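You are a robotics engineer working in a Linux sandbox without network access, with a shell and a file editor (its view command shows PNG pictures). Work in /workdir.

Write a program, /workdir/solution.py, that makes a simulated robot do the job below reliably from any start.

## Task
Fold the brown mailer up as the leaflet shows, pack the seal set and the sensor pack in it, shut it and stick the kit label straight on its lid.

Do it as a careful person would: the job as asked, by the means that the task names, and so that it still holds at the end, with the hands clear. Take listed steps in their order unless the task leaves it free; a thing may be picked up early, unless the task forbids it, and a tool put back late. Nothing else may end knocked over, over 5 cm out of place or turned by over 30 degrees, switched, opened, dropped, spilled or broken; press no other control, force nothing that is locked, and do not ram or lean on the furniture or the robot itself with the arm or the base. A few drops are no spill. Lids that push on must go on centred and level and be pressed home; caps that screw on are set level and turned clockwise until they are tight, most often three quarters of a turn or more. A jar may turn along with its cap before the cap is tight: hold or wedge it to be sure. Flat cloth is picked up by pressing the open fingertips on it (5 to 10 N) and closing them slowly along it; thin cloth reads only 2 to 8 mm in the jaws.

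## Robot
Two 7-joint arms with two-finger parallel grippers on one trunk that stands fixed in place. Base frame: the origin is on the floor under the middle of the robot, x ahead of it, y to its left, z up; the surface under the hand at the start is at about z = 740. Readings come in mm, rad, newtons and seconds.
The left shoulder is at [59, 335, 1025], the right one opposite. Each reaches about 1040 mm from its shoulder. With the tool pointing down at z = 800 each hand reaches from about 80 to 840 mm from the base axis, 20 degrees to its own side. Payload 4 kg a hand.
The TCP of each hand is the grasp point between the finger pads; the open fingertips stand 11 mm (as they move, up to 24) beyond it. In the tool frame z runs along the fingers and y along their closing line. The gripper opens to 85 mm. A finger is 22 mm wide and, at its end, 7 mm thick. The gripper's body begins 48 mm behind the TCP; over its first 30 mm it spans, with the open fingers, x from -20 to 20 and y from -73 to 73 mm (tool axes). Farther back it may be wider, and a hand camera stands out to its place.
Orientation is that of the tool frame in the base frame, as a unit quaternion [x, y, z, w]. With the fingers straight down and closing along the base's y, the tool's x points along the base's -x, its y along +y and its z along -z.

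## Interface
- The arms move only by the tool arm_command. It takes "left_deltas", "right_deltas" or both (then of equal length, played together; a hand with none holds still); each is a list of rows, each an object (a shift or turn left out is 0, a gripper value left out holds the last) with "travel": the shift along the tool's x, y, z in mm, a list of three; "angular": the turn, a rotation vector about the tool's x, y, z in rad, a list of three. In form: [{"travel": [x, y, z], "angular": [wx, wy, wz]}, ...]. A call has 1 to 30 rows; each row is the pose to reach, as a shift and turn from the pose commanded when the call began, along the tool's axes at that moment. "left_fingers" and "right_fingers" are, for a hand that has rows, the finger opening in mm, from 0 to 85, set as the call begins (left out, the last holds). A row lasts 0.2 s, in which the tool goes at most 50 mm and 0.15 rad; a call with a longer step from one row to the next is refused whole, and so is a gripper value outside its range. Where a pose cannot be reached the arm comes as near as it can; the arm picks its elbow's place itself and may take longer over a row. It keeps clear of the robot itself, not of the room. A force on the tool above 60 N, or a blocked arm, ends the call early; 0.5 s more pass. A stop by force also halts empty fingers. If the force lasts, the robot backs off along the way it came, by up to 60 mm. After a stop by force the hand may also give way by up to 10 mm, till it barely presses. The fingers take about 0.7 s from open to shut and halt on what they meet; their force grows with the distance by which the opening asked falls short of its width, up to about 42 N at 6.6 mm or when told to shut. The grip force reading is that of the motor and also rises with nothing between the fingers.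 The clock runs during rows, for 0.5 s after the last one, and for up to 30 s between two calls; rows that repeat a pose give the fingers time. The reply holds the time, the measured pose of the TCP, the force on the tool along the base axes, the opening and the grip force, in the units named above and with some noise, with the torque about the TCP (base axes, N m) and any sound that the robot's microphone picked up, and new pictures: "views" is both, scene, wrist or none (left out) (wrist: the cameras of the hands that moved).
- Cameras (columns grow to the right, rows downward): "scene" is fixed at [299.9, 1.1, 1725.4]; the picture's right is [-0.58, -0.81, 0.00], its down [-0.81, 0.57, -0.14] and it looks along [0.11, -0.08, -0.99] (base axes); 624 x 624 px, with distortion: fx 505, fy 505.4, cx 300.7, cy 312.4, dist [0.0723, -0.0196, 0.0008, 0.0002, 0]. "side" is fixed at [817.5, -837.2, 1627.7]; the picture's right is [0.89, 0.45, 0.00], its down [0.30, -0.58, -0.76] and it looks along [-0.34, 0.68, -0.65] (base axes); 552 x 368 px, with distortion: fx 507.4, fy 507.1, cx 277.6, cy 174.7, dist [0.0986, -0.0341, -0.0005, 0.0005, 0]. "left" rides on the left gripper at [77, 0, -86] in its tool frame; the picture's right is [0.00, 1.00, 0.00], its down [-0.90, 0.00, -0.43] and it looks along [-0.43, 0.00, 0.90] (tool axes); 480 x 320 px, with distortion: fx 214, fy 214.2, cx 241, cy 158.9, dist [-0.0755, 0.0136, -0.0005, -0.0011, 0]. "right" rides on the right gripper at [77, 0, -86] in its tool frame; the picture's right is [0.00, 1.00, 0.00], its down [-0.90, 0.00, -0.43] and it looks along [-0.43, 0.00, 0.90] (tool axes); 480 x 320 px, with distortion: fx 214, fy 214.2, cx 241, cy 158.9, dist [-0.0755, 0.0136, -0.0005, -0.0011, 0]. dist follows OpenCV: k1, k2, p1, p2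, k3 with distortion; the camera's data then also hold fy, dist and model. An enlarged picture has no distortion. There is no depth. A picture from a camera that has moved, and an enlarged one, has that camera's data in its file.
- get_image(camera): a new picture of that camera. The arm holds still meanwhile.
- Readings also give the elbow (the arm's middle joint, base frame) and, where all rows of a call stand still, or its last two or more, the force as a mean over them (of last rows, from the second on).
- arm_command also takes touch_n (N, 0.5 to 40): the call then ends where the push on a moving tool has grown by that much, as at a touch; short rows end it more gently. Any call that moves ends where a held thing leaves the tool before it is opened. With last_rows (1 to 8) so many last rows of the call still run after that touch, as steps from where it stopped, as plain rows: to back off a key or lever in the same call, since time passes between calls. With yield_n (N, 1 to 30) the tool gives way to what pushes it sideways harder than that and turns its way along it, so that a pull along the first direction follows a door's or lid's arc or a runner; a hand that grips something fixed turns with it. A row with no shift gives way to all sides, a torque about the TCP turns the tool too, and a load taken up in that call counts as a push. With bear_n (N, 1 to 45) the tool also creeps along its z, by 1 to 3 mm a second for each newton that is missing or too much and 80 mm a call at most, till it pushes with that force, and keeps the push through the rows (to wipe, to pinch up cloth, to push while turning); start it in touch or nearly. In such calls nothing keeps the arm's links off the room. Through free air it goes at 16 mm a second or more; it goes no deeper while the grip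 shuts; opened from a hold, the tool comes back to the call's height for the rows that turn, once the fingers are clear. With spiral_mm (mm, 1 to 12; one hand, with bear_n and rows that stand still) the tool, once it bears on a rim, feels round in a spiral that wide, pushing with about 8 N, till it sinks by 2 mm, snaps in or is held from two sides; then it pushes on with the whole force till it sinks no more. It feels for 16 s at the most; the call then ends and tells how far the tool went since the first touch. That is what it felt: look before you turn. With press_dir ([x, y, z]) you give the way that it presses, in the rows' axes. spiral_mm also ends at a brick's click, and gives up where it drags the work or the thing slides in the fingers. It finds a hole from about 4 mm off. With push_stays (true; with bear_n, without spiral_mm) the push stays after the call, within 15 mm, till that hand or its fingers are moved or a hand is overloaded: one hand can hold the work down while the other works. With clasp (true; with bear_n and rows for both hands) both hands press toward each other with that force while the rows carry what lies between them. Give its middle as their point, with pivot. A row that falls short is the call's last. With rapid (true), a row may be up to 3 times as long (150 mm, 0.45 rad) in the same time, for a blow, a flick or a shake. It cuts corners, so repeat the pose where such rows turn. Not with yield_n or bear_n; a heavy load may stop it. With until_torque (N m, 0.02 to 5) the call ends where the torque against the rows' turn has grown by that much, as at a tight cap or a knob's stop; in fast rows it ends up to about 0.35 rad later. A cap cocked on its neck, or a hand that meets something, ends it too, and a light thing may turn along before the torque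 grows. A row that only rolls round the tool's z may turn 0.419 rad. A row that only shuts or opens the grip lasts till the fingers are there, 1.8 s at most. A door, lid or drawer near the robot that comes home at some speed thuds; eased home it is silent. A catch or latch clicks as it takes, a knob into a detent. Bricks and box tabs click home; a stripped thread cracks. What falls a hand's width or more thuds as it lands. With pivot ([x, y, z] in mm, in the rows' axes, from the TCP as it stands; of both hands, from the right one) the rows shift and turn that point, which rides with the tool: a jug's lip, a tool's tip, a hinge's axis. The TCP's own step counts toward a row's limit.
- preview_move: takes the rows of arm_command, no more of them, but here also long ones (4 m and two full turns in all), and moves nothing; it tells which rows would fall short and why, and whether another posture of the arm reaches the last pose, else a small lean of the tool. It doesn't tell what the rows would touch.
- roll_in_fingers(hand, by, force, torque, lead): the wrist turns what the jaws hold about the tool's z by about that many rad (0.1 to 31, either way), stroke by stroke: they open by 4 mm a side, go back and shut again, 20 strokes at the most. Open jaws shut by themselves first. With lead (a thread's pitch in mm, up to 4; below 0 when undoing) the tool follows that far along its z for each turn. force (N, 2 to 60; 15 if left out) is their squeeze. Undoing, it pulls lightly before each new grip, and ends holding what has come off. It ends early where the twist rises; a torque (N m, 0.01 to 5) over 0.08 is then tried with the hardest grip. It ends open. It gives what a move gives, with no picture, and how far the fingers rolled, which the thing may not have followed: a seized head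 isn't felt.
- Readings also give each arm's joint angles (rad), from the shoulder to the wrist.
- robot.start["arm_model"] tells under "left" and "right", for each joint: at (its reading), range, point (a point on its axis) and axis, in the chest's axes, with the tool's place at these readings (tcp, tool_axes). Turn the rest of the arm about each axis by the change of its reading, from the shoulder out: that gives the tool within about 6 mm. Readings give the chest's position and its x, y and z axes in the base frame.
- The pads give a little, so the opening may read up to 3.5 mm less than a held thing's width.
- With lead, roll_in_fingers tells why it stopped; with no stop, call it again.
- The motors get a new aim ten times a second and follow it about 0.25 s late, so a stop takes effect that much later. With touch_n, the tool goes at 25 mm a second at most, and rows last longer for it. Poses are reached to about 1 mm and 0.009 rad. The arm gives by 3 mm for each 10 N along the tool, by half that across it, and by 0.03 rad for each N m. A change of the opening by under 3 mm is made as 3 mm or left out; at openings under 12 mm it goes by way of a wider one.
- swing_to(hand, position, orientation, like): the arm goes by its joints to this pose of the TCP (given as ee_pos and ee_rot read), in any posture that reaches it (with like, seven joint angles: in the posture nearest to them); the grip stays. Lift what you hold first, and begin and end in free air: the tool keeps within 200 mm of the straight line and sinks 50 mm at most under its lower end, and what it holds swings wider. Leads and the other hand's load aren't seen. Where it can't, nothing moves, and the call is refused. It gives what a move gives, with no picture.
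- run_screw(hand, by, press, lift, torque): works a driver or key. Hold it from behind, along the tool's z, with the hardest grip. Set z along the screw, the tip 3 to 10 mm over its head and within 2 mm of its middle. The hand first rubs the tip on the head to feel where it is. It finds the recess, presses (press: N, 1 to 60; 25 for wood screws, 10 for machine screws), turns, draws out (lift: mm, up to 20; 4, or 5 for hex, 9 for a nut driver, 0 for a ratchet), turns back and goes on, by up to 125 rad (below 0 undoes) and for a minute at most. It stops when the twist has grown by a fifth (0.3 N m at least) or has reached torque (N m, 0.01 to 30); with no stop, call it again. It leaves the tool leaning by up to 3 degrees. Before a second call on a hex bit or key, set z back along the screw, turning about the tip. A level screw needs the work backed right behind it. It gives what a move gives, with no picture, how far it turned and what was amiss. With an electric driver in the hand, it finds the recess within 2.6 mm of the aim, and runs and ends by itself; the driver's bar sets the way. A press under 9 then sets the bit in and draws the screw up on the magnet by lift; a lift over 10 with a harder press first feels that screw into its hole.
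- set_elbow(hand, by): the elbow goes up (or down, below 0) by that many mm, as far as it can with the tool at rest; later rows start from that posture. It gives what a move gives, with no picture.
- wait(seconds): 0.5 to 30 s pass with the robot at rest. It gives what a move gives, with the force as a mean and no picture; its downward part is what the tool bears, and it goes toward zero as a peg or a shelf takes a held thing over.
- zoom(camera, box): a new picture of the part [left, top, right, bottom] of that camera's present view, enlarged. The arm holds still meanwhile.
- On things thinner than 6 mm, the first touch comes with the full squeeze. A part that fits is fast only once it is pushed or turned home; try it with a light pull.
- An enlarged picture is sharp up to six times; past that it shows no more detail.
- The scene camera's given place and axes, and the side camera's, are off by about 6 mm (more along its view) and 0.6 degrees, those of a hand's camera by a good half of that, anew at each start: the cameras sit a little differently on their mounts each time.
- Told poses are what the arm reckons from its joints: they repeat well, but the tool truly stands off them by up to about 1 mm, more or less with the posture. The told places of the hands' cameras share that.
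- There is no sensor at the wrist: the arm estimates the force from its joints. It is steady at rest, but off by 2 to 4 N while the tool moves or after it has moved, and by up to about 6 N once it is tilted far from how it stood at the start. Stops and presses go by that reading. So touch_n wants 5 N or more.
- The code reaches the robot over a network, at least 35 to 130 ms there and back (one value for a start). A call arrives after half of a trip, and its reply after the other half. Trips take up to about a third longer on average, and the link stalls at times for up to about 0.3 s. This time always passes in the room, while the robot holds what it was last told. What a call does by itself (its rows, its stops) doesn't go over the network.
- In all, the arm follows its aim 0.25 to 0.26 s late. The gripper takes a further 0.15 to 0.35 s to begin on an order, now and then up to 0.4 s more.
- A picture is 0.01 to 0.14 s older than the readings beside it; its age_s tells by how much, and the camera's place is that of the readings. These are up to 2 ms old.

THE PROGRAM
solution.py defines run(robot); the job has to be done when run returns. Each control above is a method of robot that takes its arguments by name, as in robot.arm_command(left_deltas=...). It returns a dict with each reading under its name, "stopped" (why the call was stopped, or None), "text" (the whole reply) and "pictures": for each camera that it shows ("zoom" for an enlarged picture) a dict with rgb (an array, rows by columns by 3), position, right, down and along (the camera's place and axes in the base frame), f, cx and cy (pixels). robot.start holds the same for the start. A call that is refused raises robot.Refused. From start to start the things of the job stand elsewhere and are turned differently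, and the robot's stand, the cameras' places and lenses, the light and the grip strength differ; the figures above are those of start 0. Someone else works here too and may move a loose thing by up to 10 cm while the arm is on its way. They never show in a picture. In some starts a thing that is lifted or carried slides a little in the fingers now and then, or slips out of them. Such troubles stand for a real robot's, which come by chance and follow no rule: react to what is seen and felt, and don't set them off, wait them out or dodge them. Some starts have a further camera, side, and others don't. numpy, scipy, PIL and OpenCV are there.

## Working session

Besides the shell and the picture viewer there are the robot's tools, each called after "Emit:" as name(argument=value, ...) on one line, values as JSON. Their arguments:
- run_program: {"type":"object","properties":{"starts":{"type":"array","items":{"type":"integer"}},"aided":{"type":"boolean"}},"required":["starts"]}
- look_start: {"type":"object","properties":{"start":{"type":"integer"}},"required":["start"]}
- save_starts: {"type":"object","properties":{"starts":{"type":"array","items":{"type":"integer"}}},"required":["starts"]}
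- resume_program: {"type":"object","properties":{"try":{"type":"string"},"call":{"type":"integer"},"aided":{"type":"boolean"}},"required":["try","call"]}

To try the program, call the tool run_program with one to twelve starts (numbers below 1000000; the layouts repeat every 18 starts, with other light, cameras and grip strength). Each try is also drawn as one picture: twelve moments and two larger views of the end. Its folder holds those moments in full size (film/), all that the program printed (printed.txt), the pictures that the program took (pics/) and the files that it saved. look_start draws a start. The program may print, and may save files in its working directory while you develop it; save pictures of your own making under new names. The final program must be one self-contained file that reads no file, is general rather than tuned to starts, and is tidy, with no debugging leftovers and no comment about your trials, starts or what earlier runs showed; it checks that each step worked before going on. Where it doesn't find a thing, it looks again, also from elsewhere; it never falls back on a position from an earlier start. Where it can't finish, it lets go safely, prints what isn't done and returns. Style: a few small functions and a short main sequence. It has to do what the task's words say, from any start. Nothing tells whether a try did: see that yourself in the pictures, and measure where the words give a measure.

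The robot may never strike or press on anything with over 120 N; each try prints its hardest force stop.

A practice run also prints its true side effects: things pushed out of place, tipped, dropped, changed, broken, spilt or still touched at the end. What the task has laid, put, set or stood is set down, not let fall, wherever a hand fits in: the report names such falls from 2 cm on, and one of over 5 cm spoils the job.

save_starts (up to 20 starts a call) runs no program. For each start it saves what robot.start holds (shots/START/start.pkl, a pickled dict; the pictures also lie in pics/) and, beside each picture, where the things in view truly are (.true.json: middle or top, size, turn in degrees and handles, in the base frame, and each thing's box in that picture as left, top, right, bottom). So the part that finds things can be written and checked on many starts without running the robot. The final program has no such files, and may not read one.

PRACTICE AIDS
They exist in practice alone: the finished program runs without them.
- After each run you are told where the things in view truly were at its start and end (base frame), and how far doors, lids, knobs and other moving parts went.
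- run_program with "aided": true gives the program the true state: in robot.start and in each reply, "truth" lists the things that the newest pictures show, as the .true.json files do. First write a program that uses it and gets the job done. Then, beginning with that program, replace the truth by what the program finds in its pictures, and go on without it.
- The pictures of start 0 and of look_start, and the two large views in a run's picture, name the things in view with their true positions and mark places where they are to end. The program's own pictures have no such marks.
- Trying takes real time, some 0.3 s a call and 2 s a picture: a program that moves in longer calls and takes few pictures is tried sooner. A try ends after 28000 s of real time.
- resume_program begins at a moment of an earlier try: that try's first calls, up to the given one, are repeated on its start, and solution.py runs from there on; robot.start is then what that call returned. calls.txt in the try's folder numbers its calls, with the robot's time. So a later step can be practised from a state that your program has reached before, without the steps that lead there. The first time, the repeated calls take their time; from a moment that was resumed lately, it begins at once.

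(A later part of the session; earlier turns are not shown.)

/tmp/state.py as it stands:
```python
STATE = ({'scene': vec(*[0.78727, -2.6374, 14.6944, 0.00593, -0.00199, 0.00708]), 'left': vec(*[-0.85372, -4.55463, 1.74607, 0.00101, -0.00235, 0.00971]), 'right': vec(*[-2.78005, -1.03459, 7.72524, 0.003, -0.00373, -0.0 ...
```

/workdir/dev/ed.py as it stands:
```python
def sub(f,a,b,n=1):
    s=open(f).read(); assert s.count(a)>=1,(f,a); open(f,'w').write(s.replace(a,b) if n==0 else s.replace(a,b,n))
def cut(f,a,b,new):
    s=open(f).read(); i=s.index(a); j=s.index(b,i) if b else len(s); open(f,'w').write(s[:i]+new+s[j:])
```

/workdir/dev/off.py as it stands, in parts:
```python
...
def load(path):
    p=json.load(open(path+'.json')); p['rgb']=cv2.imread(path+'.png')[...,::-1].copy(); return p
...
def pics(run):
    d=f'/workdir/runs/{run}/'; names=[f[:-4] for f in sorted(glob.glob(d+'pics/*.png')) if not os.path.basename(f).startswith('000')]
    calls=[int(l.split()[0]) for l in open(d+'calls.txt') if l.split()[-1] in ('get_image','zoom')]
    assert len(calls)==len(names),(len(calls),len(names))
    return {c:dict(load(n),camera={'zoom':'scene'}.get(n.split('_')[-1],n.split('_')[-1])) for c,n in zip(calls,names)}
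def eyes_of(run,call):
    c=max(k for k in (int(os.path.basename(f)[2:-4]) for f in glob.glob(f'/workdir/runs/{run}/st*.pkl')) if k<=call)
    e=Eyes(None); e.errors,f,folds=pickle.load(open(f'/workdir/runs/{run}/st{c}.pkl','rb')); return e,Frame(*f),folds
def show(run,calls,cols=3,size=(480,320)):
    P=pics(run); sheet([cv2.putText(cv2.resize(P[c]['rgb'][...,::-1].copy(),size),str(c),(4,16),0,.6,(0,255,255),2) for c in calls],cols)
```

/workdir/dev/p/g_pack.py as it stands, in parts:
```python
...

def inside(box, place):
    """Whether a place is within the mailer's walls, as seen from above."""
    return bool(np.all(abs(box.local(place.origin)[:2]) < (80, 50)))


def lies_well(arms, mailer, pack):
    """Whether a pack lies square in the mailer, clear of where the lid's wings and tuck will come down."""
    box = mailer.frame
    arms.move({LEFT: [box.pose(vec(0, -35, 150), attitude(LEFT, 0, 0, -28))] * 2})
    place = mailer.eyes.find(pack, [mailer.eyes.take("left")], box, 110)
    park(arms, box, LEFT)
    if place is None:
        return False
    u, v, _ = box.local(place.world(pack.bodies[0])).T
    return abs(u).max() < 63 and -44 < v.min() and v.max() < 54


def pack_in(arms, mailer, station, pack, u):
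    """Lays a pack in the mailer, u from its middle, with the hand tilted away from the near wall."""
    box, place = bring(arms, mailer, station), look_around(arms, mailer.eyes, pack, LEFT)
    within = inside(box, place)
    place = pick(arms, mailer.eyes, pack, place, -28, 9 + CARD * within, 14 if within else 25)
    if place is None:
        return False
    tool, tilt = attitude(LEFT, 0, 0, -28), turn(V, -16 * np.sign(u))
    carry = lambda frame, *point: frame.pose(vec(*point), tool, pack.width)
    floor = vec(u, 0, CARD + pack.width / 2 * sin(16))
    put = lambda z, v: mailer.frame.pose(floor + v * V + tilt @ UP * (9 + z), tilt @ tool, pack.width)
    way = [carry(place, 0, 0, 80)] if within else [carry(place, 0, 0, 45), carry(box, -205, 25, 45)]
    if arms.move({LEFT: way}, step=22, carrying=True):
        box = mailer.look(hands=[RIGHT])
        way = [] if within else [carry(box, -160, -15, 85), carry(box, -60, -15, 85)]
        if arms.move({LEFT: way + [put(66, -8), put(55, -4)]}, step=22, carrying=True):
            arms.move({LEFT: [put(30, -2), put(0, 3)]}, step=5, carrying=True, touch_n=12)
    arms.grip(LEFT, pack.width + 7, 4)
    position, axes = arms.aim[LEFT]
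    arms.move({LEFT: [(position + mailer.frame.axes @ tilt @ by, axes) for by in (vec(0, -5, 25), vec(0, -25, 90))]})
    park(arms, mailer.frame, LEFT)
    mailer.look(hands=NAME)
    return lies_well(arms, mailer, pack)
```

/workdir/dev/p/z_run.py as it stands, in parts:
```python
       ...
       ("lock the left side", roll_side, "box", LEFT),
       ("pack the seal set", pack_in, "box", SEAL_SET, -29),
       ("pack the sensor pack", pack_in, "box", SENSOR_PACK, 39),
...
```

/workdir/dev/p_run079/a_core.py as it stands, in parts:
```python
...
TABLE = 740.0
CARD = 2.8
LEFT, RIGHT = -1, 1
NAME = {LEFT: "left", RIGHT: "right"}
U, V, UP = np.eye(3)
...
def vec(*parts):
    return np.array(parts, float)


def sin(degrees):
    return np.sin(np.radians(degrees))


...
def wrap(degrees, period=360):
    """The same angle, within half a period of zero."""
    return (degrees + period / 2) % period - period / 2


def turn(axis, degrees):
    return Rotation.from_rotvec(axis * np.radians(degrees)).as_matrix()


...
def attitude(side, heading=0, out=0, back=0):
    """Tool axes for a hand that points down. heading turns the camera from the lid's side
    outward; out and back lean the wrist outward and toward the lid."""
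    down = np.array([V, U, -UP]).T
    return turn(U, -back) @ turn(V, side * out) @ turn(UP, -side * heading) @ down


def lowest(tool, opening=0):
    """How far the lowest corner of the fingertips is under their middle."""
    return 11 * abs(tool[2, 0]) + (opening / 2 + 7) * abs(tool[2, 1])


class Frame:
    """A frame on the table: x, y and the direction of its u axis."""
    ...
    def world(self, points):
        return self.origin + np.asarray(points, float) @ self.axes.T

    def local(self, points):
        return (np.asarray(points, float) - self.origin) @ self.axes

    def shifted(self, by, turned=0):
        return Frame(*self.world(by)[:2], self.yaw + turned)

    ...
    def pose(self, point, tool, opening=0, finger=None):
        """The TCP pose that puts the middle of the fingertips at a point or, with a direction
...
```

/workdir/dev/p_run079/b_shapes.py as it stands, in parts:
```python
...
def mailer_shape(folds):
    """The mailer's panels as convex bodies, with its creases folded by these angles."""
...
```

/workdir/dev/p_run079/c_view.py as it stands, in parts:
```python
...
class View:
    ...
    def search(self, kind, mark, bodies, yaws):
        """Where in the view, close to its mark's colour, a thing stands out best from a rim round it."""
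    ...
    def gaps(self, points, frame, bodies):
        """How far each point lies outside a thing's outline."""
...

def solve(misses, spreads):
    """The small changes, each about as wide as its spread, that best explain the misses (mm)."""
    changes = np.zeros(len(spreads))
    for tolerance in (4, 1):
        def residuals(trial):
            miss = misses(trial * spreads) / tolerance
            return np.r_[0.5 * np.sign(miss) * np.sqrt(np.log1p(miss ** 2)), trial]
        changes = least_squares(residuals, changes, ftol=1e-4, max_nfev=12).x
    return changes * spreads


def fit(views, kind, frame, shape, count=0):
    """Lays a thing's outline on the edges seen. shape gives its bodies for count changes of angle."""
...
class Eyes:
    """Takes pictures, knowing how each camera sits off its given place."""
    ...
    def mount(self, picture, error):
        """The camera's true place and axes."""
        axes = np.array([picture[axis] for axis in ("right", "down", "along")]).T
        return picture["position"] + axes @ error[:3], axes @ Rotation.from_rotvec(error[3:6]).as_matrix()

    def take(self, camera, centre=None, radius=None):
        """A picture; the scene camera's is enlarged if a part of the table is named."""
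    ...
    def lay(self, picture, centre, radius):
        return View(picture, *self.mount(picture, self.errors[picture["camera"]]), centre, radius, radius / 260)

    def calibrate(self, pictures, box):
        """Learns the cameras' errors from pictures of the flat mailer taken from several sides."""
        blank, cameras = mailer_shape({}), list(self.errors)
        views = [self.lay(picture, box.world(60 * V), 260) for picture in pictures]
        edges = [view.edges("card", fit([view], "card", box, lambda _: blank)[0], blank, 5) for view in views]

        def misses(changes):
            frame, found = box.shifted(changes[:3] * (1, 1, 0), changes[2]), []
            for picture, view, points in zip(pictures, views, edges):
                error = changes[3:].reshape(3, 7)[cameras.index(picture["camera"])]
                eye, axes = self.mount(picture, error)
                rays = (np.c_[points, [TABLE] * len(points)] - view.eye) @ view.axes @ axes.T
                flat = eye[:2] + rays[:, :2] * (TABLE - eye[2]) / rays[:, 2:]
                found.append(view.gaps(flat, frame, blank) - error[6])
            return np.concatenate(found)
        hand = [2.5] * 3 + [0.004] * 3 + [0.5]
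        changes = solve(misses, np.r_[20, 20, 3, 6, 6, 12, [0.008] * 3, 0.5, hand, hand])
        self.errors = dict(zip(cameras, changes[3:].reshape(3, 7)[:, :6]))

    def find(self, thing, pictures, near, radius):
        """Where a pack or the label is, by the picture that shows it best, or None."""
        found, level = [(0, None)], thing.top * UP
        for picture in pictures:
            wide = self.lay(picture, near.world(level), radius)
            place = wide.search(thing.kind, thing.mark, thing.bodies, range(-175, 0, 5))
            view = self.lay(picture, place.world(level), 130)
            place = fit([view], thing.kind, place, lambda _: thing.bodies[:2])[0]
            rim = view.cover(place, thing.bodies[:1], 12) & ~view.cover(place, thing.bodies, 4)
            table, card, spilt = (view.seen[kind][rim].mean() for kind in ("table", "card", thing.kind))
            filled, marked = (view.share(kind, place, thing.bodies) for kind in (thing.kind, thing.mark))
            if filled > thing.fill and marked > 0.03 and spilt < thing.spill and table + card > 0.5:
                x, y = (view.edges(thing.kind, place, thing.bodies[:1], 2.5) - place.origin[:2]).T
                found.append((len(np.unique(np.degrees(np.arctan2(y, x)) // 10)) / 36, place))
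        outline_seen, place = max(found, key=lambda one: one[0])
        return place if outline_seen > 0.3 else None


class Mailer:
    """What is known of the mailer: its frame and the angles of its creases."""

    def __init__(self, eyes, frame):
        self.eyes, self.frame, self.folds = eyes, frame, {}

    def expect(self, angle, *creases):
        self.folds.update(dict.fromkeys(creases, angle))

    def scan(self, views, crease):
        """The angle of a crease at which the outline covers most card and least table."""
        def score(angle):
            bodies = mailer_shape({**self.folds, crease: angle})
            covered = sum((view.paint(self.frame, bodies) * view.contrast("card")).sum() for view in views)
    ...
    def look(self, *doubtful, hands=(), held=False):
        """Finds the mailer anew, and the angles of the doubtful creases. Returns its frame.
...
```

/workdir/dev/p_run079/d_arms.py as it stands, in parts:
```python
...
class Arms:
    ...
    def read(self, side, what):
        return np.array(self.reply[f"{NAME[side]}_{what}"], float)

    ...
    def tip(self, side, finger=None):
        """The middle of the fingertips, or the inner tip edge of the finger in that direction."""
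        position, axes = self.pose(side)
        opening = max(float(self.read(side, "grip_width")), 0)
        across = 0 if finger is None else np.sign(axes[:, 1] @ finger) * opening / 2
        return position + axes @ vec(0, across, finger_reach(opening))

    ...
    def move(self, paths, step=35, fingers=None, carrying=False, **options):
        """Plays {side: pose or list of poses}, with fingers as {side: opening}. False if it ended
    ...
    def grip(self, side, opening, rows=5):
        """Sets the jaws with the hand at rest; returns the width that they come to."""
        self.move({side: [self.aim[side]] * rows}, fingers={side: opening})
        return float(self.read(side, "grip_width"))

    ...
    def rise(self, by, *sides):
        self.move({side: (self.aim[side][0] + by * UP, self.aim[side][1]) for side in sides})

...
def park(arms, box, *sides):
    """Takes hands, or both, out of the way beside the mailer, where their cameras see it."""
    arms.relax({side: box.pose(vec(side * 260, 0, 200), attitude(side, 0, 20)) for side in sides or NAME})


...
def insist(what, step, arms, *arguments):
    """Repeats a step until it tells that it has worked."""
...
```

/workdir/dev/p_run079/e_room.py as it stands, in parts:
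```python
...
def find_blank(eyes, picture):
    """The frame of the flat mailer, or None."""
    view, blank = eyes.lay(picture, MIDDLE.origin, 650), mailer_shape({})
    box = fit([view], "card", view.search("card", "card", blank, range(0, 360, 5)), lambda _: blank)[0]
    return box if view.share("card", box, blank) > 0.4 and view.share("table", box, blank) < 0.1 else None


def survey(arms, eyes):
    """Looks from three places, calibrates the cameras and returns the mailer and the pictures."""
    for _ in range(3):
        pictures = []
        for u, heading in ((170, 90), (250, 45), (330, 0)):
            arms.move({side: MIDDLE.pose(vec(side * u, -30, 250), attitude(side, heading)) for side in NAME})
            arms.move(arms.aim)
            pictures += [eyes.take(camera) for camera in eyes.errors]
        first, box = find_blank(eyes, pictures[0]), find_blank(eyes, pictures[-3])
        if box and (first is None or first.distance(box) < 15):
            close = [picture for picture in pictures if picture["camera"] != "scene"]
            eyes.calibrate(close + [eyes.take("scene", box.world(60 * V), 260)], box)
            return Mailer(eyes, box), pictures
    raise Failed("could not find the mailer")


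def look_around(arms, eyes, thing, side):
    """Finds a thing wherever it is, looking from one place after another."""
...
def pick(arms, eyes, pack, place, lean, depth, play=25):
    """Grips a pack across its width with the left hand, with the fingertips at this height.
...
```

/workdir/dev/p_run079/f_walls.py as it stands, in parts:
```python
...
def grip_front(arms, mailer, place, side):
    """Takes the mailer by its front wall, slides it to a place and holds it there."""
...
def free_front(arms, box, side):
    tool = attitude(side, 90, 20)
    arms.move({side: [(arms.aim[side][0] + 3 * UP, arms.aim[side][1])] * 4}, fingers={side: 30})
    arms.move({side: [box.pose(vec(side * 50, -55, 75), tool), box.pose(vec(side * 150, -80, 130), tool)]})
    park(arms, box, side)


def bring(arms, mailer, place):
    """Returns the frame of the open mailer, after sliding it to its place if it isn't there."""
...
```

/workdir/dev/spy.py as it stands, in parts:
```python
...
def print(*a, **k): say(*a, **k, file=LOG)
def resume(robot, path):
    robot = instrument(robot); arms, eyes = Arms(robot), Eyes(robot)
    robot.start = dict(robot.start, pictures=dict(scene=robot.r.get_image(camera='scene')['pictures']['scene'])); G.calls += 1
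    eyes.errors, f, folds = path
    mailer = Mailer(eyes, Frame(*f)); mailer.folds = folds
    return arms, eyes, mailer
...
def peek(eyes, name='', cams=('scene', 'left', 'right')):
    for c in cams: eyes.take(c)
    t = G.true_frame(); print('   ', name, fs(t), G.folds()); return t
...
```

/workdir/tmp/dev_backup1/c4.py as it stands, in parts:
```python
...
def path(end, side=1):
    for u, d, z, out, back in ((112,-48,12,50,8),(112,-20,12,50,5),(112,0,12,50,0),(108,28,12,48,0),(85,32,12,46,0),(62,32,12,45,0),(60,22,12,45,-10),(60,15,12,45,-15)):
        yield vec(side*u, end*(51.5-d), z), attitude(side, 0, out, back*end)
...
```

View /workdir/tmp/a.png

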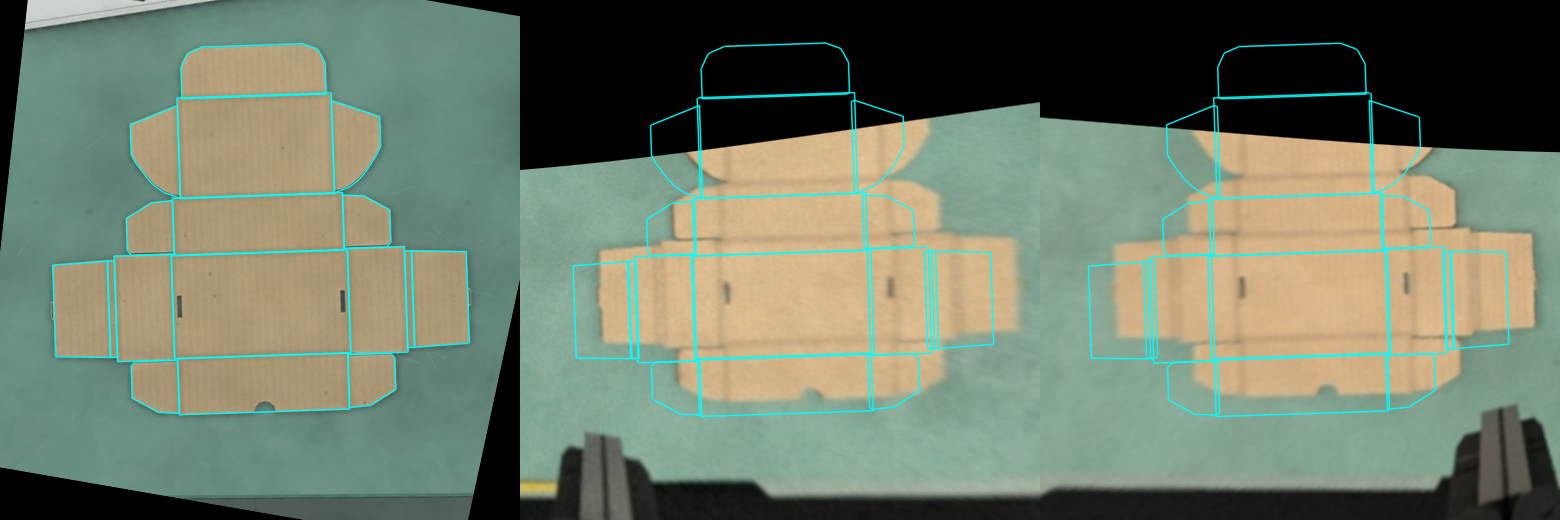

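```bash
cd /workdir/dev; python3 - <<'E'
exec(open('ed.py').read())
sub('p/c_view.py','''def solve(misses, spreads):
    """The small changes, each about as wide as its spread, that best explain the misses (mm)."""
    changes = np.zeros(len(spreads))
    for tolerance in (4, 1):
''','''def solve(misses, spreads, tolerances=(4, 1)):
    """The small changes, each about as wide as its spread, that best explain the misses (mm)."""
    changes = np.zeros(len(spreads))
    for tolerance in tolerances:
''')
cut('p/c_view.py','    def calibrate','    def find(','''    def calibrate(self, pictures, box):
        """Learns the cameras' errors from pictures of the flat mailer taken from several sides.
        Tells whether the cameras then agree on it."""
        blank, cameras = mailer_shape({}), list(self.errors)
        views, edges = [self.lay(picture, box.world(60 * V), 260) for picture in pictures], []
        for picture, view in zip(pictures, views):
            rough = self.lay(picture, box.origin, 390).search("card", "card", blank, [box.yaw])
            edges.append(view.edges("card", fit([view], "card", rough, lambda _: blank)[0], blank, 5))

        def misses(changes):
            frame, found = box.shifted(changes[:3] * (1, 1, 0), changes[2]), []
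            for picture, view, points in zip(pictures, views, edges):
                error = changes[3:].reshape(3, 7)[cameras.index(picture["camera"])]
                eye, axes = self.mount(picture, error)
                rays = (np.c_[points, [TABLE] * len(points)] - view.eye) @ view.axes @ axes.T
                flat = eye[:2] + rays[:, :2] * (TABLE - eye[2]) / rays[:, 2:]
                found.append(view.gaps(flat, frame, blank) - error[6])
            return np.concatenate(found)
        hand = [2.5] * 3 + [0.004] * 3 + [0.5]
        changes = solve(misses, np.r_[20, 20, 3, 6, 6, 12, [0.008] * 3, 0.5, hand, hand], (16, 4, 1))
        self.errors = dict(zip(cameras, changes[3:].reshape(3, 7)[:, :6]))
        owners, good = np.repeat([one["camera"] for one in pictures], list(map(len, edges))), abs(misses(changes)) < 2
        self.dbg = [(good[owners == camera].sum(), round(good[owners == camera].mean(), 2)) for camera in cameras]
        return all(good[owners == camera].sum() > max(0.75 * (owners == camera).sum(), 100) for camera in cameras)

''')
E
cat > cal.py <<'E'
exec(open('/workdir/dev/off.py').read())
from multiprocessing import Pool
def one(d):
    r=os.path.basename(d); P=pics(r); K=sorted(P); out=r[4:]
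    z=next(k for k in K if open(d+'/calls.txt').read().split('\n')[k-1].endswith('zoom')); ks=[k for k in K if k<z][-9:]
    T=json.load(open(sorted(glob.glob(d+'/pics/000_scene*.json'))[0]))
    old=eyes_of(r,40)[0]
    for shift in (0,vec(30,-25,0),vec(-20,35,0)):
        ps=[dict(P[k],position=np.array(P[k]['position'])+(shift if P[k]['camera']=='scene' else 0)) for k in ks+[z]]
        e=Eyes(None); box=find_blank(e,ps[-4]); t=time.time()
        ok=e.calibrate([p for p in ps[:-1] if p['camera']!='scene']+ps[-1:],box); t=time.time()-t
        f=find_blank(e,ps[-1]); g=find_blank(old,P[z])
        out+=f' | {ok} {g.local(f.origin)[:2]} {wrap(f.yaw-g.yaw):.1f}'
        if shift is 0: out+=f' {[(int(a),float(b)) for a,b in e.dbg]} {t:.0f}s'
    return out
with Pool(4) as p: print(*p.map(one,sorted(sum([glob.glob(f'/workdir/runs/{a}_start*') for a in sys.argv[1:]],[]))),sep='\n')
E
nproc; time python3 -W ignore cal.py 078 079 083
```

```text
2
start100 | True [0.1 0.1] 0.0 [(491, 0.96), (1379, 0.95), (1443, 0.97)] 10s | True [ 0.1 -0. ] 0.0 | True [0.1 0.1] 0.1
start101 | True [ 0. -0.] -0.0 [(508, 0.97), (1565, 0.98), (1234, 0.97)] 9s | True [-0.1  0.2] 0.0 | True [0.2 0.2] 0.0
start102 | True [ 0.5 -0. ] 0.0 [(426, 0.96), (955, 0.97), (1372, 0.98)] 11s | True [ 0.5 -0.1] 0.1 | True [ 0.6 -0.1] 0.0
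start103 | True [0.3 0.3] 0.0 [(467, 0.97), (1178, 0.97), (1361, 0.95)] 11s | True [0.3 0.1] -0.0 | True [0.5 0.3] 0.0
start104 | True [-0.1 -0.2] 0.1 [(501, 0.97), (960, 0.97), (1451, 0.98)] 11s | True [-0.2 -0.1] 0.1 | True [-0.3  0.1] -0.1
start105 | True [-0. -0.] -0.0 [(480, 0.99), (1274, 0.97), (1113, 0.96)] 10s | True [-0.  0.] -0.0 | True [0.  0.1] 0.0
start106 | True [-0.1  0.1] -0.0 [(473, 0.98), (1348, 0.98), (1135, 0.97)] 10s | True [-0.2  0.2] 0.0 | True [-0.1  0.4] -0.0
start107 | True [-0.2  0.1] -0.0 [(496, 0.96), (1250, 0.99), (1411, 0.97)] 10s | True [-0.3  0.3] -0.0 | True [-0.6  0.1] -0.2
start108 | True [-0.  0.] -0.0 [(491, 0.98), (1656, 0.96), (1402, 0.98)] 11s | True [-0. -0.] 0.0 | True [0.  0.1] -0.0
start109 | True [-0.1  0. ] -0.0 [(471, 0.97), (1222, 0.97), (1314, 0.97)] 12s | True [-0. -0.] -0.0 | True [-0.1  0.2] -0.0
start110 | True [0. 0.] 0.0 [(487, 0.98), (1314, 0.98), (1063, 0.97)] 11s | True [0.1 0.1] -0.0 | True [0.1 0.1] -0.0
start111 | True [ 0. -0.] 0.0 [(459, 0.97), (1214, 0.98), (1441, 0.98)] 12s | True [ 0.  -0.1] 0.0 | True [-0.1  0.1] -0.0
start112 | True [17.8 21.8] -0.5 [(481, 0.98), (1417, 0.98), (1392, 0.97)] 12s | True [17.9 21.6] -0.5 | True [17.8 21.7] -0.5
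start113 | True [ 0. -0.] 0.0 [(437, 0.98), (1306, 0.96), (1393, 0.96)] 10s | True [ 0.4 -0.1] -0.0 | True [0.1 0.1] -0.1
start114 | True [-0.2 -0.1] 0.1 [(471, 0.97), (1443, 0.97), (1258, 0.97)] 10s | True [-0.2 -0.1] 0.1 | True [-0.1 -0. ] 0.1
start115 | True [ 0.4 -0. ] 0.0 [(431, 0.98), (1327, 0.96), (1282, 0.98)] 12s | True [0.4 0. ] -0.0 | True [ 0.3 -0. ] 0.0
start116 | True [ 0.1 -0.1] 0.1 [(451, 0.98), (1199, 0.99), (1279, 0.93)] 4s | True [ 0.  -0.2] 0.0 | True [-0.2 -0.2] -0.0
start117 | True [0.1 0. ] 0.0 [(452, 0.96), (1338, 0.96), (1218, 0.98)] 3s | True [ 0.1 -0.1] -0.0 | True [-0.1 -0.1] -0.0
real	3m24.898s
user	6m21.920s
sys	0m5.419s
```

```bash
cd /workdir/dev; awk '$1>380 && $1<416' ../runs/083_start114/joints.txt | sed -E 's/( -?[0-9]\.[0-9]{2}){7}//g' | cut -d'|' -f1; grep -A14 '#398' ../runs/083_start114/log.txt | cut -c1-70;  python3 - <<'E'
exec(open('/workdir/dev/off.py').read())
P=pics('083_start114'); print([k for k in P if 380<k<416]); show('083_start114',[k for k in P if 384<k<414 and P[k]['camera']!='right'][:8],4,(384,256))
E
```

```text
381 close_in:671 l [508. 399. 840.] F[-2.  2. -1.] w66 g0 
383 pick:688 l [508. 400. 792.] F[-1.  3. -1.] w66 g0 
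384 pick:689 l [508. 400. 769.] F[0. 2. 0.] w66 g0 
385 pick:690 l [508. 400. 769.] F[0. 2. 0.] w39 g13 
386 pack_in:1035 l [470. 206. 805.] F[-1.  3. -2.] w39 g13 
389 pack_in:1038 l [430.  75. 846.] F[-0.  2. -2.] w35 g0 
390 pack_in:1040 l [430.  75. 846.] F[-0.  3. -1.] w47 g0 
391 pack_in:1042 l [405. 100. 932.] F[-1.  3. -2.] w47 g0 
392 relax:506 l [454. 269. 963.] F[-2.  3.  0.] w47 g0 
393 relax:509 l [455. 269. 963.] F[-0.  2. -1.] w47 g0 
397 lies_well:1014 l [410.  -0. 912.] F[-2.  3. -1.] w47 g0 
399 relax:506 l [456. 268. 962.] F[-1.  3. -1.] w47 g0 
400 relax:509 l [456. 268. 963.] F[-2.  2.  1.] w47 g0 
404 look_around:587 l [ 492.  330. 1043.] F[-1.  2. -0.] w47 g0 
407 close_in:671 l [429. 114. 840.] F[-1.  4. -1.] w65 g0 
409 pick:688 l [429. 112. 791.] F[-1.  2. -1.] w65 g0 
410 pick:689 l [429. 112. 771.] F[0. 2. 5.] w66 g1 
411 pick:690 l [428. 112. 771.] F[-1.  2.  6.] w47 g29 
412 pick:692 l [428. 112. 771.] F[ 0.  2. -1.] w66 g0 
413 pick:693 l [428. 113. 911.] F[-0.  3. -2.] w66 g0 
 #398 lies_well:1015 sens None err
   RETRY #400 pack the sensor pack
 #403 t720 bring:902 (456,1,-90) err | 
 #406 look_around:588 sens (440,115,-90) err
 #408 close_in:672 sens (439,113,-90) err
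   RETRY #413 pack the sensor pack
 #416 t740 bring:902 (444,10,-92) err | 
 #419 look_around:588 sens (440,119,-93) err
 #421 close_in:672 sens (438,119,-92) err
   RETRY #426 pack the sensor pack
 #429 t760 bring:902 (439,16,-94) err | 
 #432 look_around:588 sens (440,126,-94) err
 #434 close_in:672 sens (439,125,-94) err
   RETRY #439 pack the sensor pack
 #442 t780 bring:902 (435,23,-96) err | 
[382, 387, 388, 394, 395, 396, 398, 401, 402, 403, 405, 406, 408, 414, 415]
```

View /workdir/tmp/a.png

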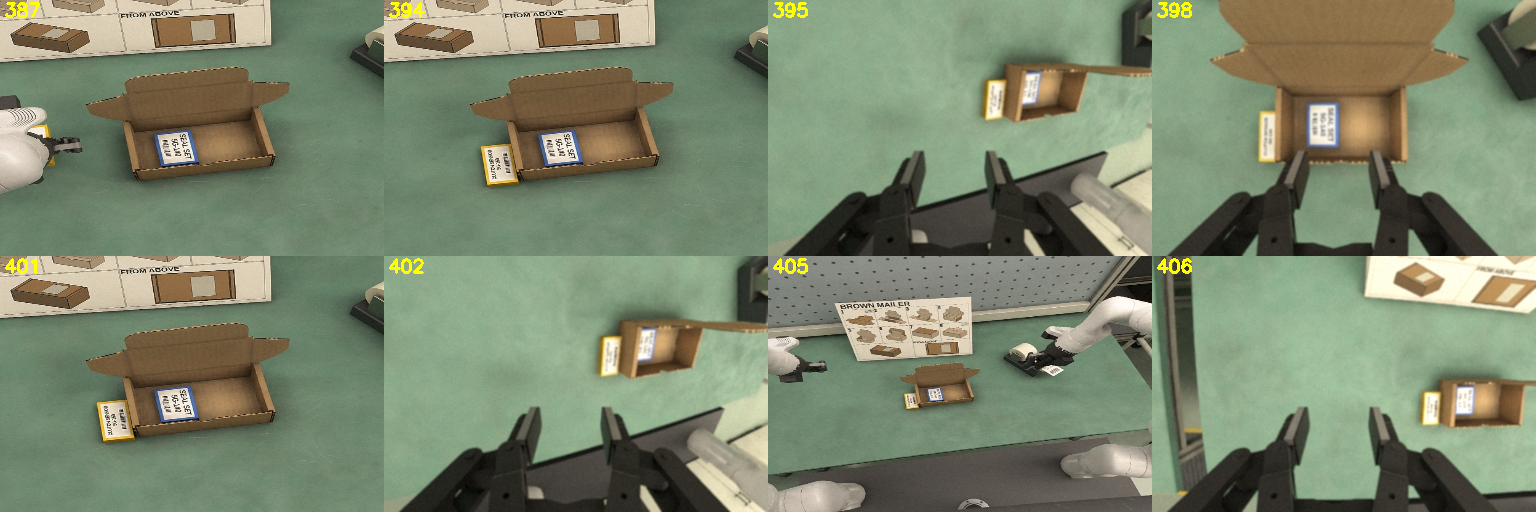

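```bash
cd /workdir/dev; python3 - <<'E'
exec(open('ed.py').read())
sub('p/c_view.py','''        self.dbg = [(good[owners == camera].sum(), round(good[owners == camera].mean(), 2)) for camera in cameras]
''','')
sub('p/e_room.py','''            eyes.calibrate(close + [eyes.take("scene", box.world(60 * V), 260)], box)
            return Mailer(eyes, box), pictures
''','''            if eyes.calibrate(close + [eyes.take("scene", box.world(60 * V), 260)], box):
                return Mailer(eyes, box), pictures
''')
sub('p/c_view.py','''    """What is known of the mailer: its frame and the angles of its creases."""

    def __init__(self, eyes, frame):
        self.eyes, self.frame, self.folds = eyes, frame, {}
''','''    """What is known of the mailer: its frame, the angles of its creases and the half to pack next."""

    def __init__(self, eyes, frame):
        self.eyes, self.frame, self.folds, self.free_half = eyes, frame, {}, RIGHT
''')
cut('p/g_pack.py','def inside',None,'''def inside(box, place):
    """Whether a place is within the mailer's walls, as seen from above."""
    return bool(np.all(abs(box.local(place.origin)[:2]) < (80, 50)))


def see_inside(arms, mailer, pack):
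    """The frame of a pack in the mailer, or None."""
    box = mailer.look(hands=NAME)
    arms.move({LEFT: [box.pose(vec(0, -35, 150), attitude(LEFT, 0, 0, -28))] * 2})
    place = mailer.eyes.find(pack, [mailer.eyes.take("left")], box, 110)
    park(arms, box, LEFT)
    return place if place and inside(box, place) else None


def rake(arms, box, side, out, start, goal):
    """Presses the fingertips on a pack and slides it along, from one u and v to another."""
    tool = attitude(side, 0, out, -28)
    at = lambda u, v, z: box.pose(vec(u, v + 10, z + lowest(tool)), tool)
    arms.move({side: [at(*start, 130), at(*start, 60)]}, fingers={side: 0})
    arms.move({side: at(*start, 10)}, step=5, touch_n=7)
    z, down = box.local(arms.tip(side))[2] - lowest(tool), (box.axes @ tool).T @ -UP
    arms.move({side: [at(*start, z)] * 3 + [at(*goal, z)] * 3}, step=5, bear_n=8, press_dir=down.tolist())
    arms.move({side: at(*goal, 130)})
    park(arms, box, side)


def shift_inside(arms, mailer, place):
    """Slides a pack that lies askew in the mailer to the middle of its half."""
    u, v, _ = mailer.frame.local(place.origin)
    side = LEFT if u < 0 else RIGHT
    grip_front(arms, mailer, mailer.frame, -side)
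    rake(arms, mailer.frame, side, -8, (u, v), (side * 30, 3))
    free_front(arms, mailer.frame, -side)


def lay_in(arms, mailer, pack, place, out):
    """Lays a pack in the mailer's free half, so far from the middle, with the hand tilted away from the wall."""
    box, within = mailer.frame, inside(mailer.frame, place)
    place = pick(arms, mailer.eyes, pack, place, -28, 9 + CARD * within, 14 if within else 25)
    if place is None:
        return
    tool, tilt = attitude(LEFT, 0, 0, -28), turn(V, -16 * mailer.free_half)
    carry = lambda frame, *point: frame.pose(vec(*point), tool, pack.width)
    floor = vec(mailer.free_half * out, 0, CARD + pack.width / 2 * sin(16))
    put = lambda z, v: mailer.frame.pose(floor + v * V + tilt @ UP * (9 + z), tilt @ tool, pack.width)
    way = [carry(place, 0, 0, 80)] if within else [carry(place, 0, 0, 45), carry(box, -205, 25, 45)]
    if arms.move({LEFT: way}, step=22, carrying=True):
        box = mailer.look(hands=[RIGHT])
        way = [] if within else [carry(box, -160, -4, 82), carry(box, -60, -4, 82)]
        if arms.move({LEFT: way + [put(66, -4), put(55, -2)]}, step=22, carrying=True):
            arms.move({LEFT: [put(30, 0), put(0, 3)]}, step=5, carrying=True, touch_n=12)
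    arms.grip(LEFT, pack.width + 7, 4)
    position, axes = arms.aim[LEFT]
    arms.move({LEFT: [(position + mailer.frame.axes @ tilt @ by, axes) for by in (vec(0, -5, 25), vec(0, -25, 90))]})
    park(arms, mailer.frame, LEFT)


def pack_in(arms, mailer, station, pack, out):
    """Brings a pack into the mailer from wherever it lies or has fallen. Tells whether it then lies
    in one half, clear of where the lid's wings and tuck will come down."""
    box, place = bring(arms, mailer, station), look_around(arms, mailer.eyes, pack, LEFT)
    u, v, _ = box.local(place.origin)
    if inside(box, place) and abs(wrap(place.yaw - box.yaw, 180)) < 12:
        shift_inside(arms, mailer, see_inside(arms, mailer, pack) or place)
    elif not inside(box, place) and -165 < u < 0 and abs(v) < 110:
        rake(arms, box, LEFT, 15, (u, v), (-210, v))
        lay_in(arms, mailer, pack, look_around(arms, mailer.eyes, pack, LEFT), out)
    else:
        lay_in(arms, mailer, pack, place, out)
    place = see_inside(arms, mailer, pack)
    if place is None:
        return False
    u, v, _ = mailer.frame.local(place.world(pack.bodies[0])).T
    lies_well = abs(u.mean()) > 22 and abs(u).max() < 62 and -44 < v.min() and v.max() < 54
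    if lies_well:
        mailer.free_half = LEFT if u.mean() > 0 else RIGHT
    return lies_well


''')
sub('p/z_run.py','SEAL_SET, -29)','SEAL_SET, 29)')
E
sed -i 's/lies_well/see_inside/' pk.py; grep -n 'roll_side' ../runs/083_start11[47]/log.txt | cut -c1-80
cat > t3.py <<'E'
def packs(eyes, name):
    t = peek(eyes, name) or G.lastf; G.lastf = t
    print('      ', *[f"{n[:4]} {t.local(G.new[n]['centre'])} {wrap(G.new[n]['yaw'] + 90 - t.yaw, 180):.0f}" for n in ('seal set', 'sensor pack') if n in G.new])
    return t
def drop(arms, mailer, pack, u):
    """A pack lost at u on the way in."""
    box, place = mailer.look(hands=NAME), look_around(arms, mailer.eyes, pack, LEFT); within = inside(box, place)
    if within:
        a, b, _ = box.local(place.origin); side = LEFT if a < 0 else RIGHT
        grip_front(arms, mailer, box, -side); rake(arms, box, side, -8, (a, b), (side * 8, 3)); free_front(arms, box, -side)
        box, place = mailer.look(hands=NAME), look_around(arms, mailer.eyes, pack, LEFT)
    place = pick(arms, mailer.eyes, pack, place, -28, 9 + CARD * within, 14 if within else 25)
    tool = attitude(LEFT, 0, 0, -28); carry = lambda frame, *point: frame.pose(vec(*point), tool, pack.width)
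    arms.move({LEFT: [carry(place, 0, 0, 82), carry(box, u, -4, 82)]}, step=22); arms.grip(LEFT, pack.width + 12); arms.rise(80, LEFT); park(arms, box, LEFT)
    packs(mailer.eyes, f'DROPPED at {u}')
def run(robot):
    arms, eyes, mailer = resume(robot, STATE)
    for pack, out, cases in CASES:
        for u in cases:
            half = mailer.free_half
            drop(arms, mailer, pack, u)
            insist('pack', pack_in, arms, mailer, Frame(455, 0), pack, out); packs(eyes, 'mended')
            if u != cases[-1]: mailer.free_half = half
E
echo 'CASES = ((SEAL_SET, 29, (-117, -50, -5, -68, 40)), (SENSOR_PACK, 39, (-55,)))' >> t3.py; ./st.sh 083_start117 $(grep 'roll_side' ../runs/083_start117/log.txt | tail -1 | sed -E 's/ #([0-9]+) .*/\1/') t3.py
```

```text
../runs/083_start114/log.txt:59: #288 t533 roll_side:1000 (445,99,-90) err | 
../runs/083_start114/log.txt:65: #347 t636 roll_side:1000 (456,1,-90) err | 
../runs/083_start117/log.txt:50: #251 t471 roll_side:1000 (444,100,-89) err | 
../runs/083_start117/log.txt:56: #299 t566 roll_side:1000 (456,2,-90) err | 
```

```bash
cd /workdir/dev; cat p/g_pack.py; cat t3.py; cat st.sh; ls ../runs | tail -5
```

```text
# ---------------------------------------------------------------- packing

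def inside(box, place):
    """Whether a place is within the mailer's walls, as seen from above."""
    return bool(np.all(abs(box.local(place.origin)[:2]) < (80, 50)))


def see_inside(arms, mailer, pack):
    """The frame of a pack in the mailer, or None."""
    box = mailer.look(hands=NAME)
    arms.move({LEFT: [box.pose(vec(0, -35, 150), attitude(LEFT, 0, 0, -28))] * 2})
    place = mailer.eyes.find(pack, [mailer.eyes.take("left")], box, 110)
    park(arms, box, LEFT)
    return place if place and inside(box, place) else None


def rake(arms, box, side, out, start, goal):
    """Presses the fingertips on a pack and slides it along, from one u and v to another."""
    tool = attitude(side, 0, out, -28)
    at = lambda u, v, z: box.pose(vec(u, v + 10, z + lowest(tool)), tool)
    arms.move({side: [at(*start, 130), at(*start, 60)]}, fingers={side: 0})
    arms.move({side: at(*start, 10)}, step=5, touch_n=7)
    z, down = box.local(arms.tip(side))[2] - lowest(tool), (box.axes @ tool).T @ -UP
    arms.move({side: [at(*start, z)] * 3 + [at(*goal, z)] * 3}, step=5, bear_n=8, press_dir=down.tolist())
    arms.move({side: at(*goal, 130)})
    park(arms, box, side)


def shift_inside(arms, mailer, place):
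    """Slides a pack that lies askew in the mailer to the middle of its half."""
    u, v, _ = mailer.frame.local(place.origin)
    side = LEFT if u < 0 else RIGHT
    grip_front(arms, mailer, mailer.frame, -side)
    rake(arms, mailer.frame, side, -8, (u, v), (side * 30, 3))
    free_front(arms, mailer.frame, -side)


def lay_in(arms, mailer, pack, place, out):
    """Lays a pack in the mailer's free half, so far from the middle, with the hand tilted away from the wall."""
    box, within = mailer.frame, inside(mailer.frame, place)
    place = pick(arms, mailer.eyes, pack, place, -28, 9 + CARD * within, 14 if within else 25)
    if place is None:
        return
    tool, tilt = attitude(LEFT, 0, 0, -28), turn(V, -16 * mailer.free_half)
    carry = lambda frame, *point: frame.pose(vec(*point), tool, pack.width)
    floor = vec(mailer.free_half * out, 0, CARD + pack.width / 2 * sin(16))
    put = lambda z, v: mailer.frame.pose(floor + v * V + tilt @ UP * (9 + z), tilt @ tool, pack.width)
    way = [carry(place, 0, 0, 80)] if within else [carry(place, 0, 0, 45), carry(box, -205, 25, 45)]
    if arms.move({LEFT: way}, step=22, carrying=True):
        box = mailer.look(hands=[RIGHT])
        way = [] if within else [carry(box, -160, -4, 82), carry(box, -60, -4, 82)]
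        if arms.move({LEFT: way + [put(66, -4), put(55, -2)]}, step=22, carrying=True):
            arms.move({LEFT: [put(30, 0), put(0, 3)]}, step=5, carrying=True, touch_n=12)
    arms.grip(LEFT, pack.width + 7, 4)
    position, axes = arms.aim[LEFT]
    arms.move({LEFT: [(position + mailer.frame.axes @ tilt @ by, axes) for by in (vec(0, -5, 25), vec(0, -25, 90))]})
    park(arms, mailer.frame, LEFT)


def pack_in(arms, mailer, station, pack, out):
    """Brings a pack into the mailer from wherever it lies or has fallen. Tells whether it then lies
    in one half, clear of where the lid's wings and tuck will come down."""
    box, place = bring(arms, mailer, station), look_around(arms, mailer.eyes, pack, LEFT)
    u, v, _ = box.local(place.origin)
    if inside(box, place) and abs(wrap(place.yaw - box.yaw, 180)) < 12:
        shift_inside(arms, mailer, see_inside(arms, mailer, pack) or place)
    elif not inside(box, place) and -165 < u < 0 and abs(v) < 110:
        rake(arms, box, LEFT, 15, (u, v), (-210, v))
        lay_in(arms, mailer, pack, look_around(arms, mailer.eyes, pack, LEFT), out)
    else:
        lay_in(arms, mailer, pack, place, out)
    place = see_inside(arms, mailer, pack)
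    if place is None:
        return False
    u, v, _ = mailer.frame.local(place.world(pack.bodies[0])).T
    lies_well = abs(u.mean()) > 22 and abs(u).max() < 62 and -44 < v.min() and v.max() < 54
    if lies_well:
        mailer.free_half = LEFT if u.mean() > 0 else RIGHT
    return lies_well


def packs(eyes, name):
    t = peek(eyes, name) or G.lastf; G.lastf = t
    print('      ', *[f"{n[:4]} {t.local(G.new[n]['centre'])} {wrap(G.new[n]['yaw'] + 90 - t.yaw, 180):.0f}" for n in ('seal set', 'sensor pack') if n in G.new])
    return t
def drop(arms, mailer, pack, u):
    """A pack lost at u on the way in."""
    box, place = mailer.look(hands=NAME), look_around(arms, mailer.eyes, pack, LEFT); within = inside(box, place)
    if within:
        a, b, _ = box.local(place.origin); side = LEFT if a < 0 else RIGHT
        grip_front(arms, mailer, box, -side); rake(arms, box, side, -8, (a, b), (side * 8, 3)); free_front(arms, box, -side)
        box, place = mailer.look(hands=NAME), look_around(arms, mailer.eyes, pack, LEFT)
    place = pick(arms, mailer.eyes, pack, place, -28, 9 + CARD * within, 14 if within else 25)
    tool = attitude(LEFT, 0, 0, -28); carry = lambda frame, *point: frame.pose(vec(*point), tool, pack.width)
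    arms.move({LEFT: [carry(place, 0, 0, 82), carry(box, u, -4, 82)]}, step=22); arms.grip(LEFT, pack.width + 12); arms.rise(80, LEFT); park(arms, box, LEFT)
    packs(mailer.eyes, f'DROPPED at {u}')
def run(robot):
    arms, eyes, mailer = resume(robot, STATE)
    for pack, out, cases in CASES:
        for u in cases:
            half = mailer.free_half
            drop(arms, mailer, pack, u)
            insist('pack', pack_in, arms, mailer, Frame(455, 0), pack, out); packs(eyes, 'mended')
            if u != cases[-1]: mailer.free_half = half
CASES = ((SEAL_SET, 29, (-117, -50, -5, -68, 40)), (SENSOR_PACK, 39, (-55,)))
#!/bin/bash
# st.sh RUN CALL main.py : build a resumable solution with the saved state
python3 - "$@" <<'P' > /tmp/state.py
import pickle,sys,glob
e,f,folds=pickle.load(open(glob.glob(f'/workdir/runs/{sys.argv[1]}/st{sys.argv[2]}.pkl')[0],'rb'))
print('STATE = ({'+', '.join(f'{k!r}: vec(*{[round(float(x),5) for x in v]})' for k,v in e.items())+'}, '+repr(tuple(round(float(x),1) for x in f))+', '+repr({k:round(float(v),1) for k,v in folds.items()})+')')
P
cd /workdir/dev; ./mk.sh p/*.py spy.py /tmp/state.py $3
083_start113
083_start114
083_start115
083_start116
083_start117
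```

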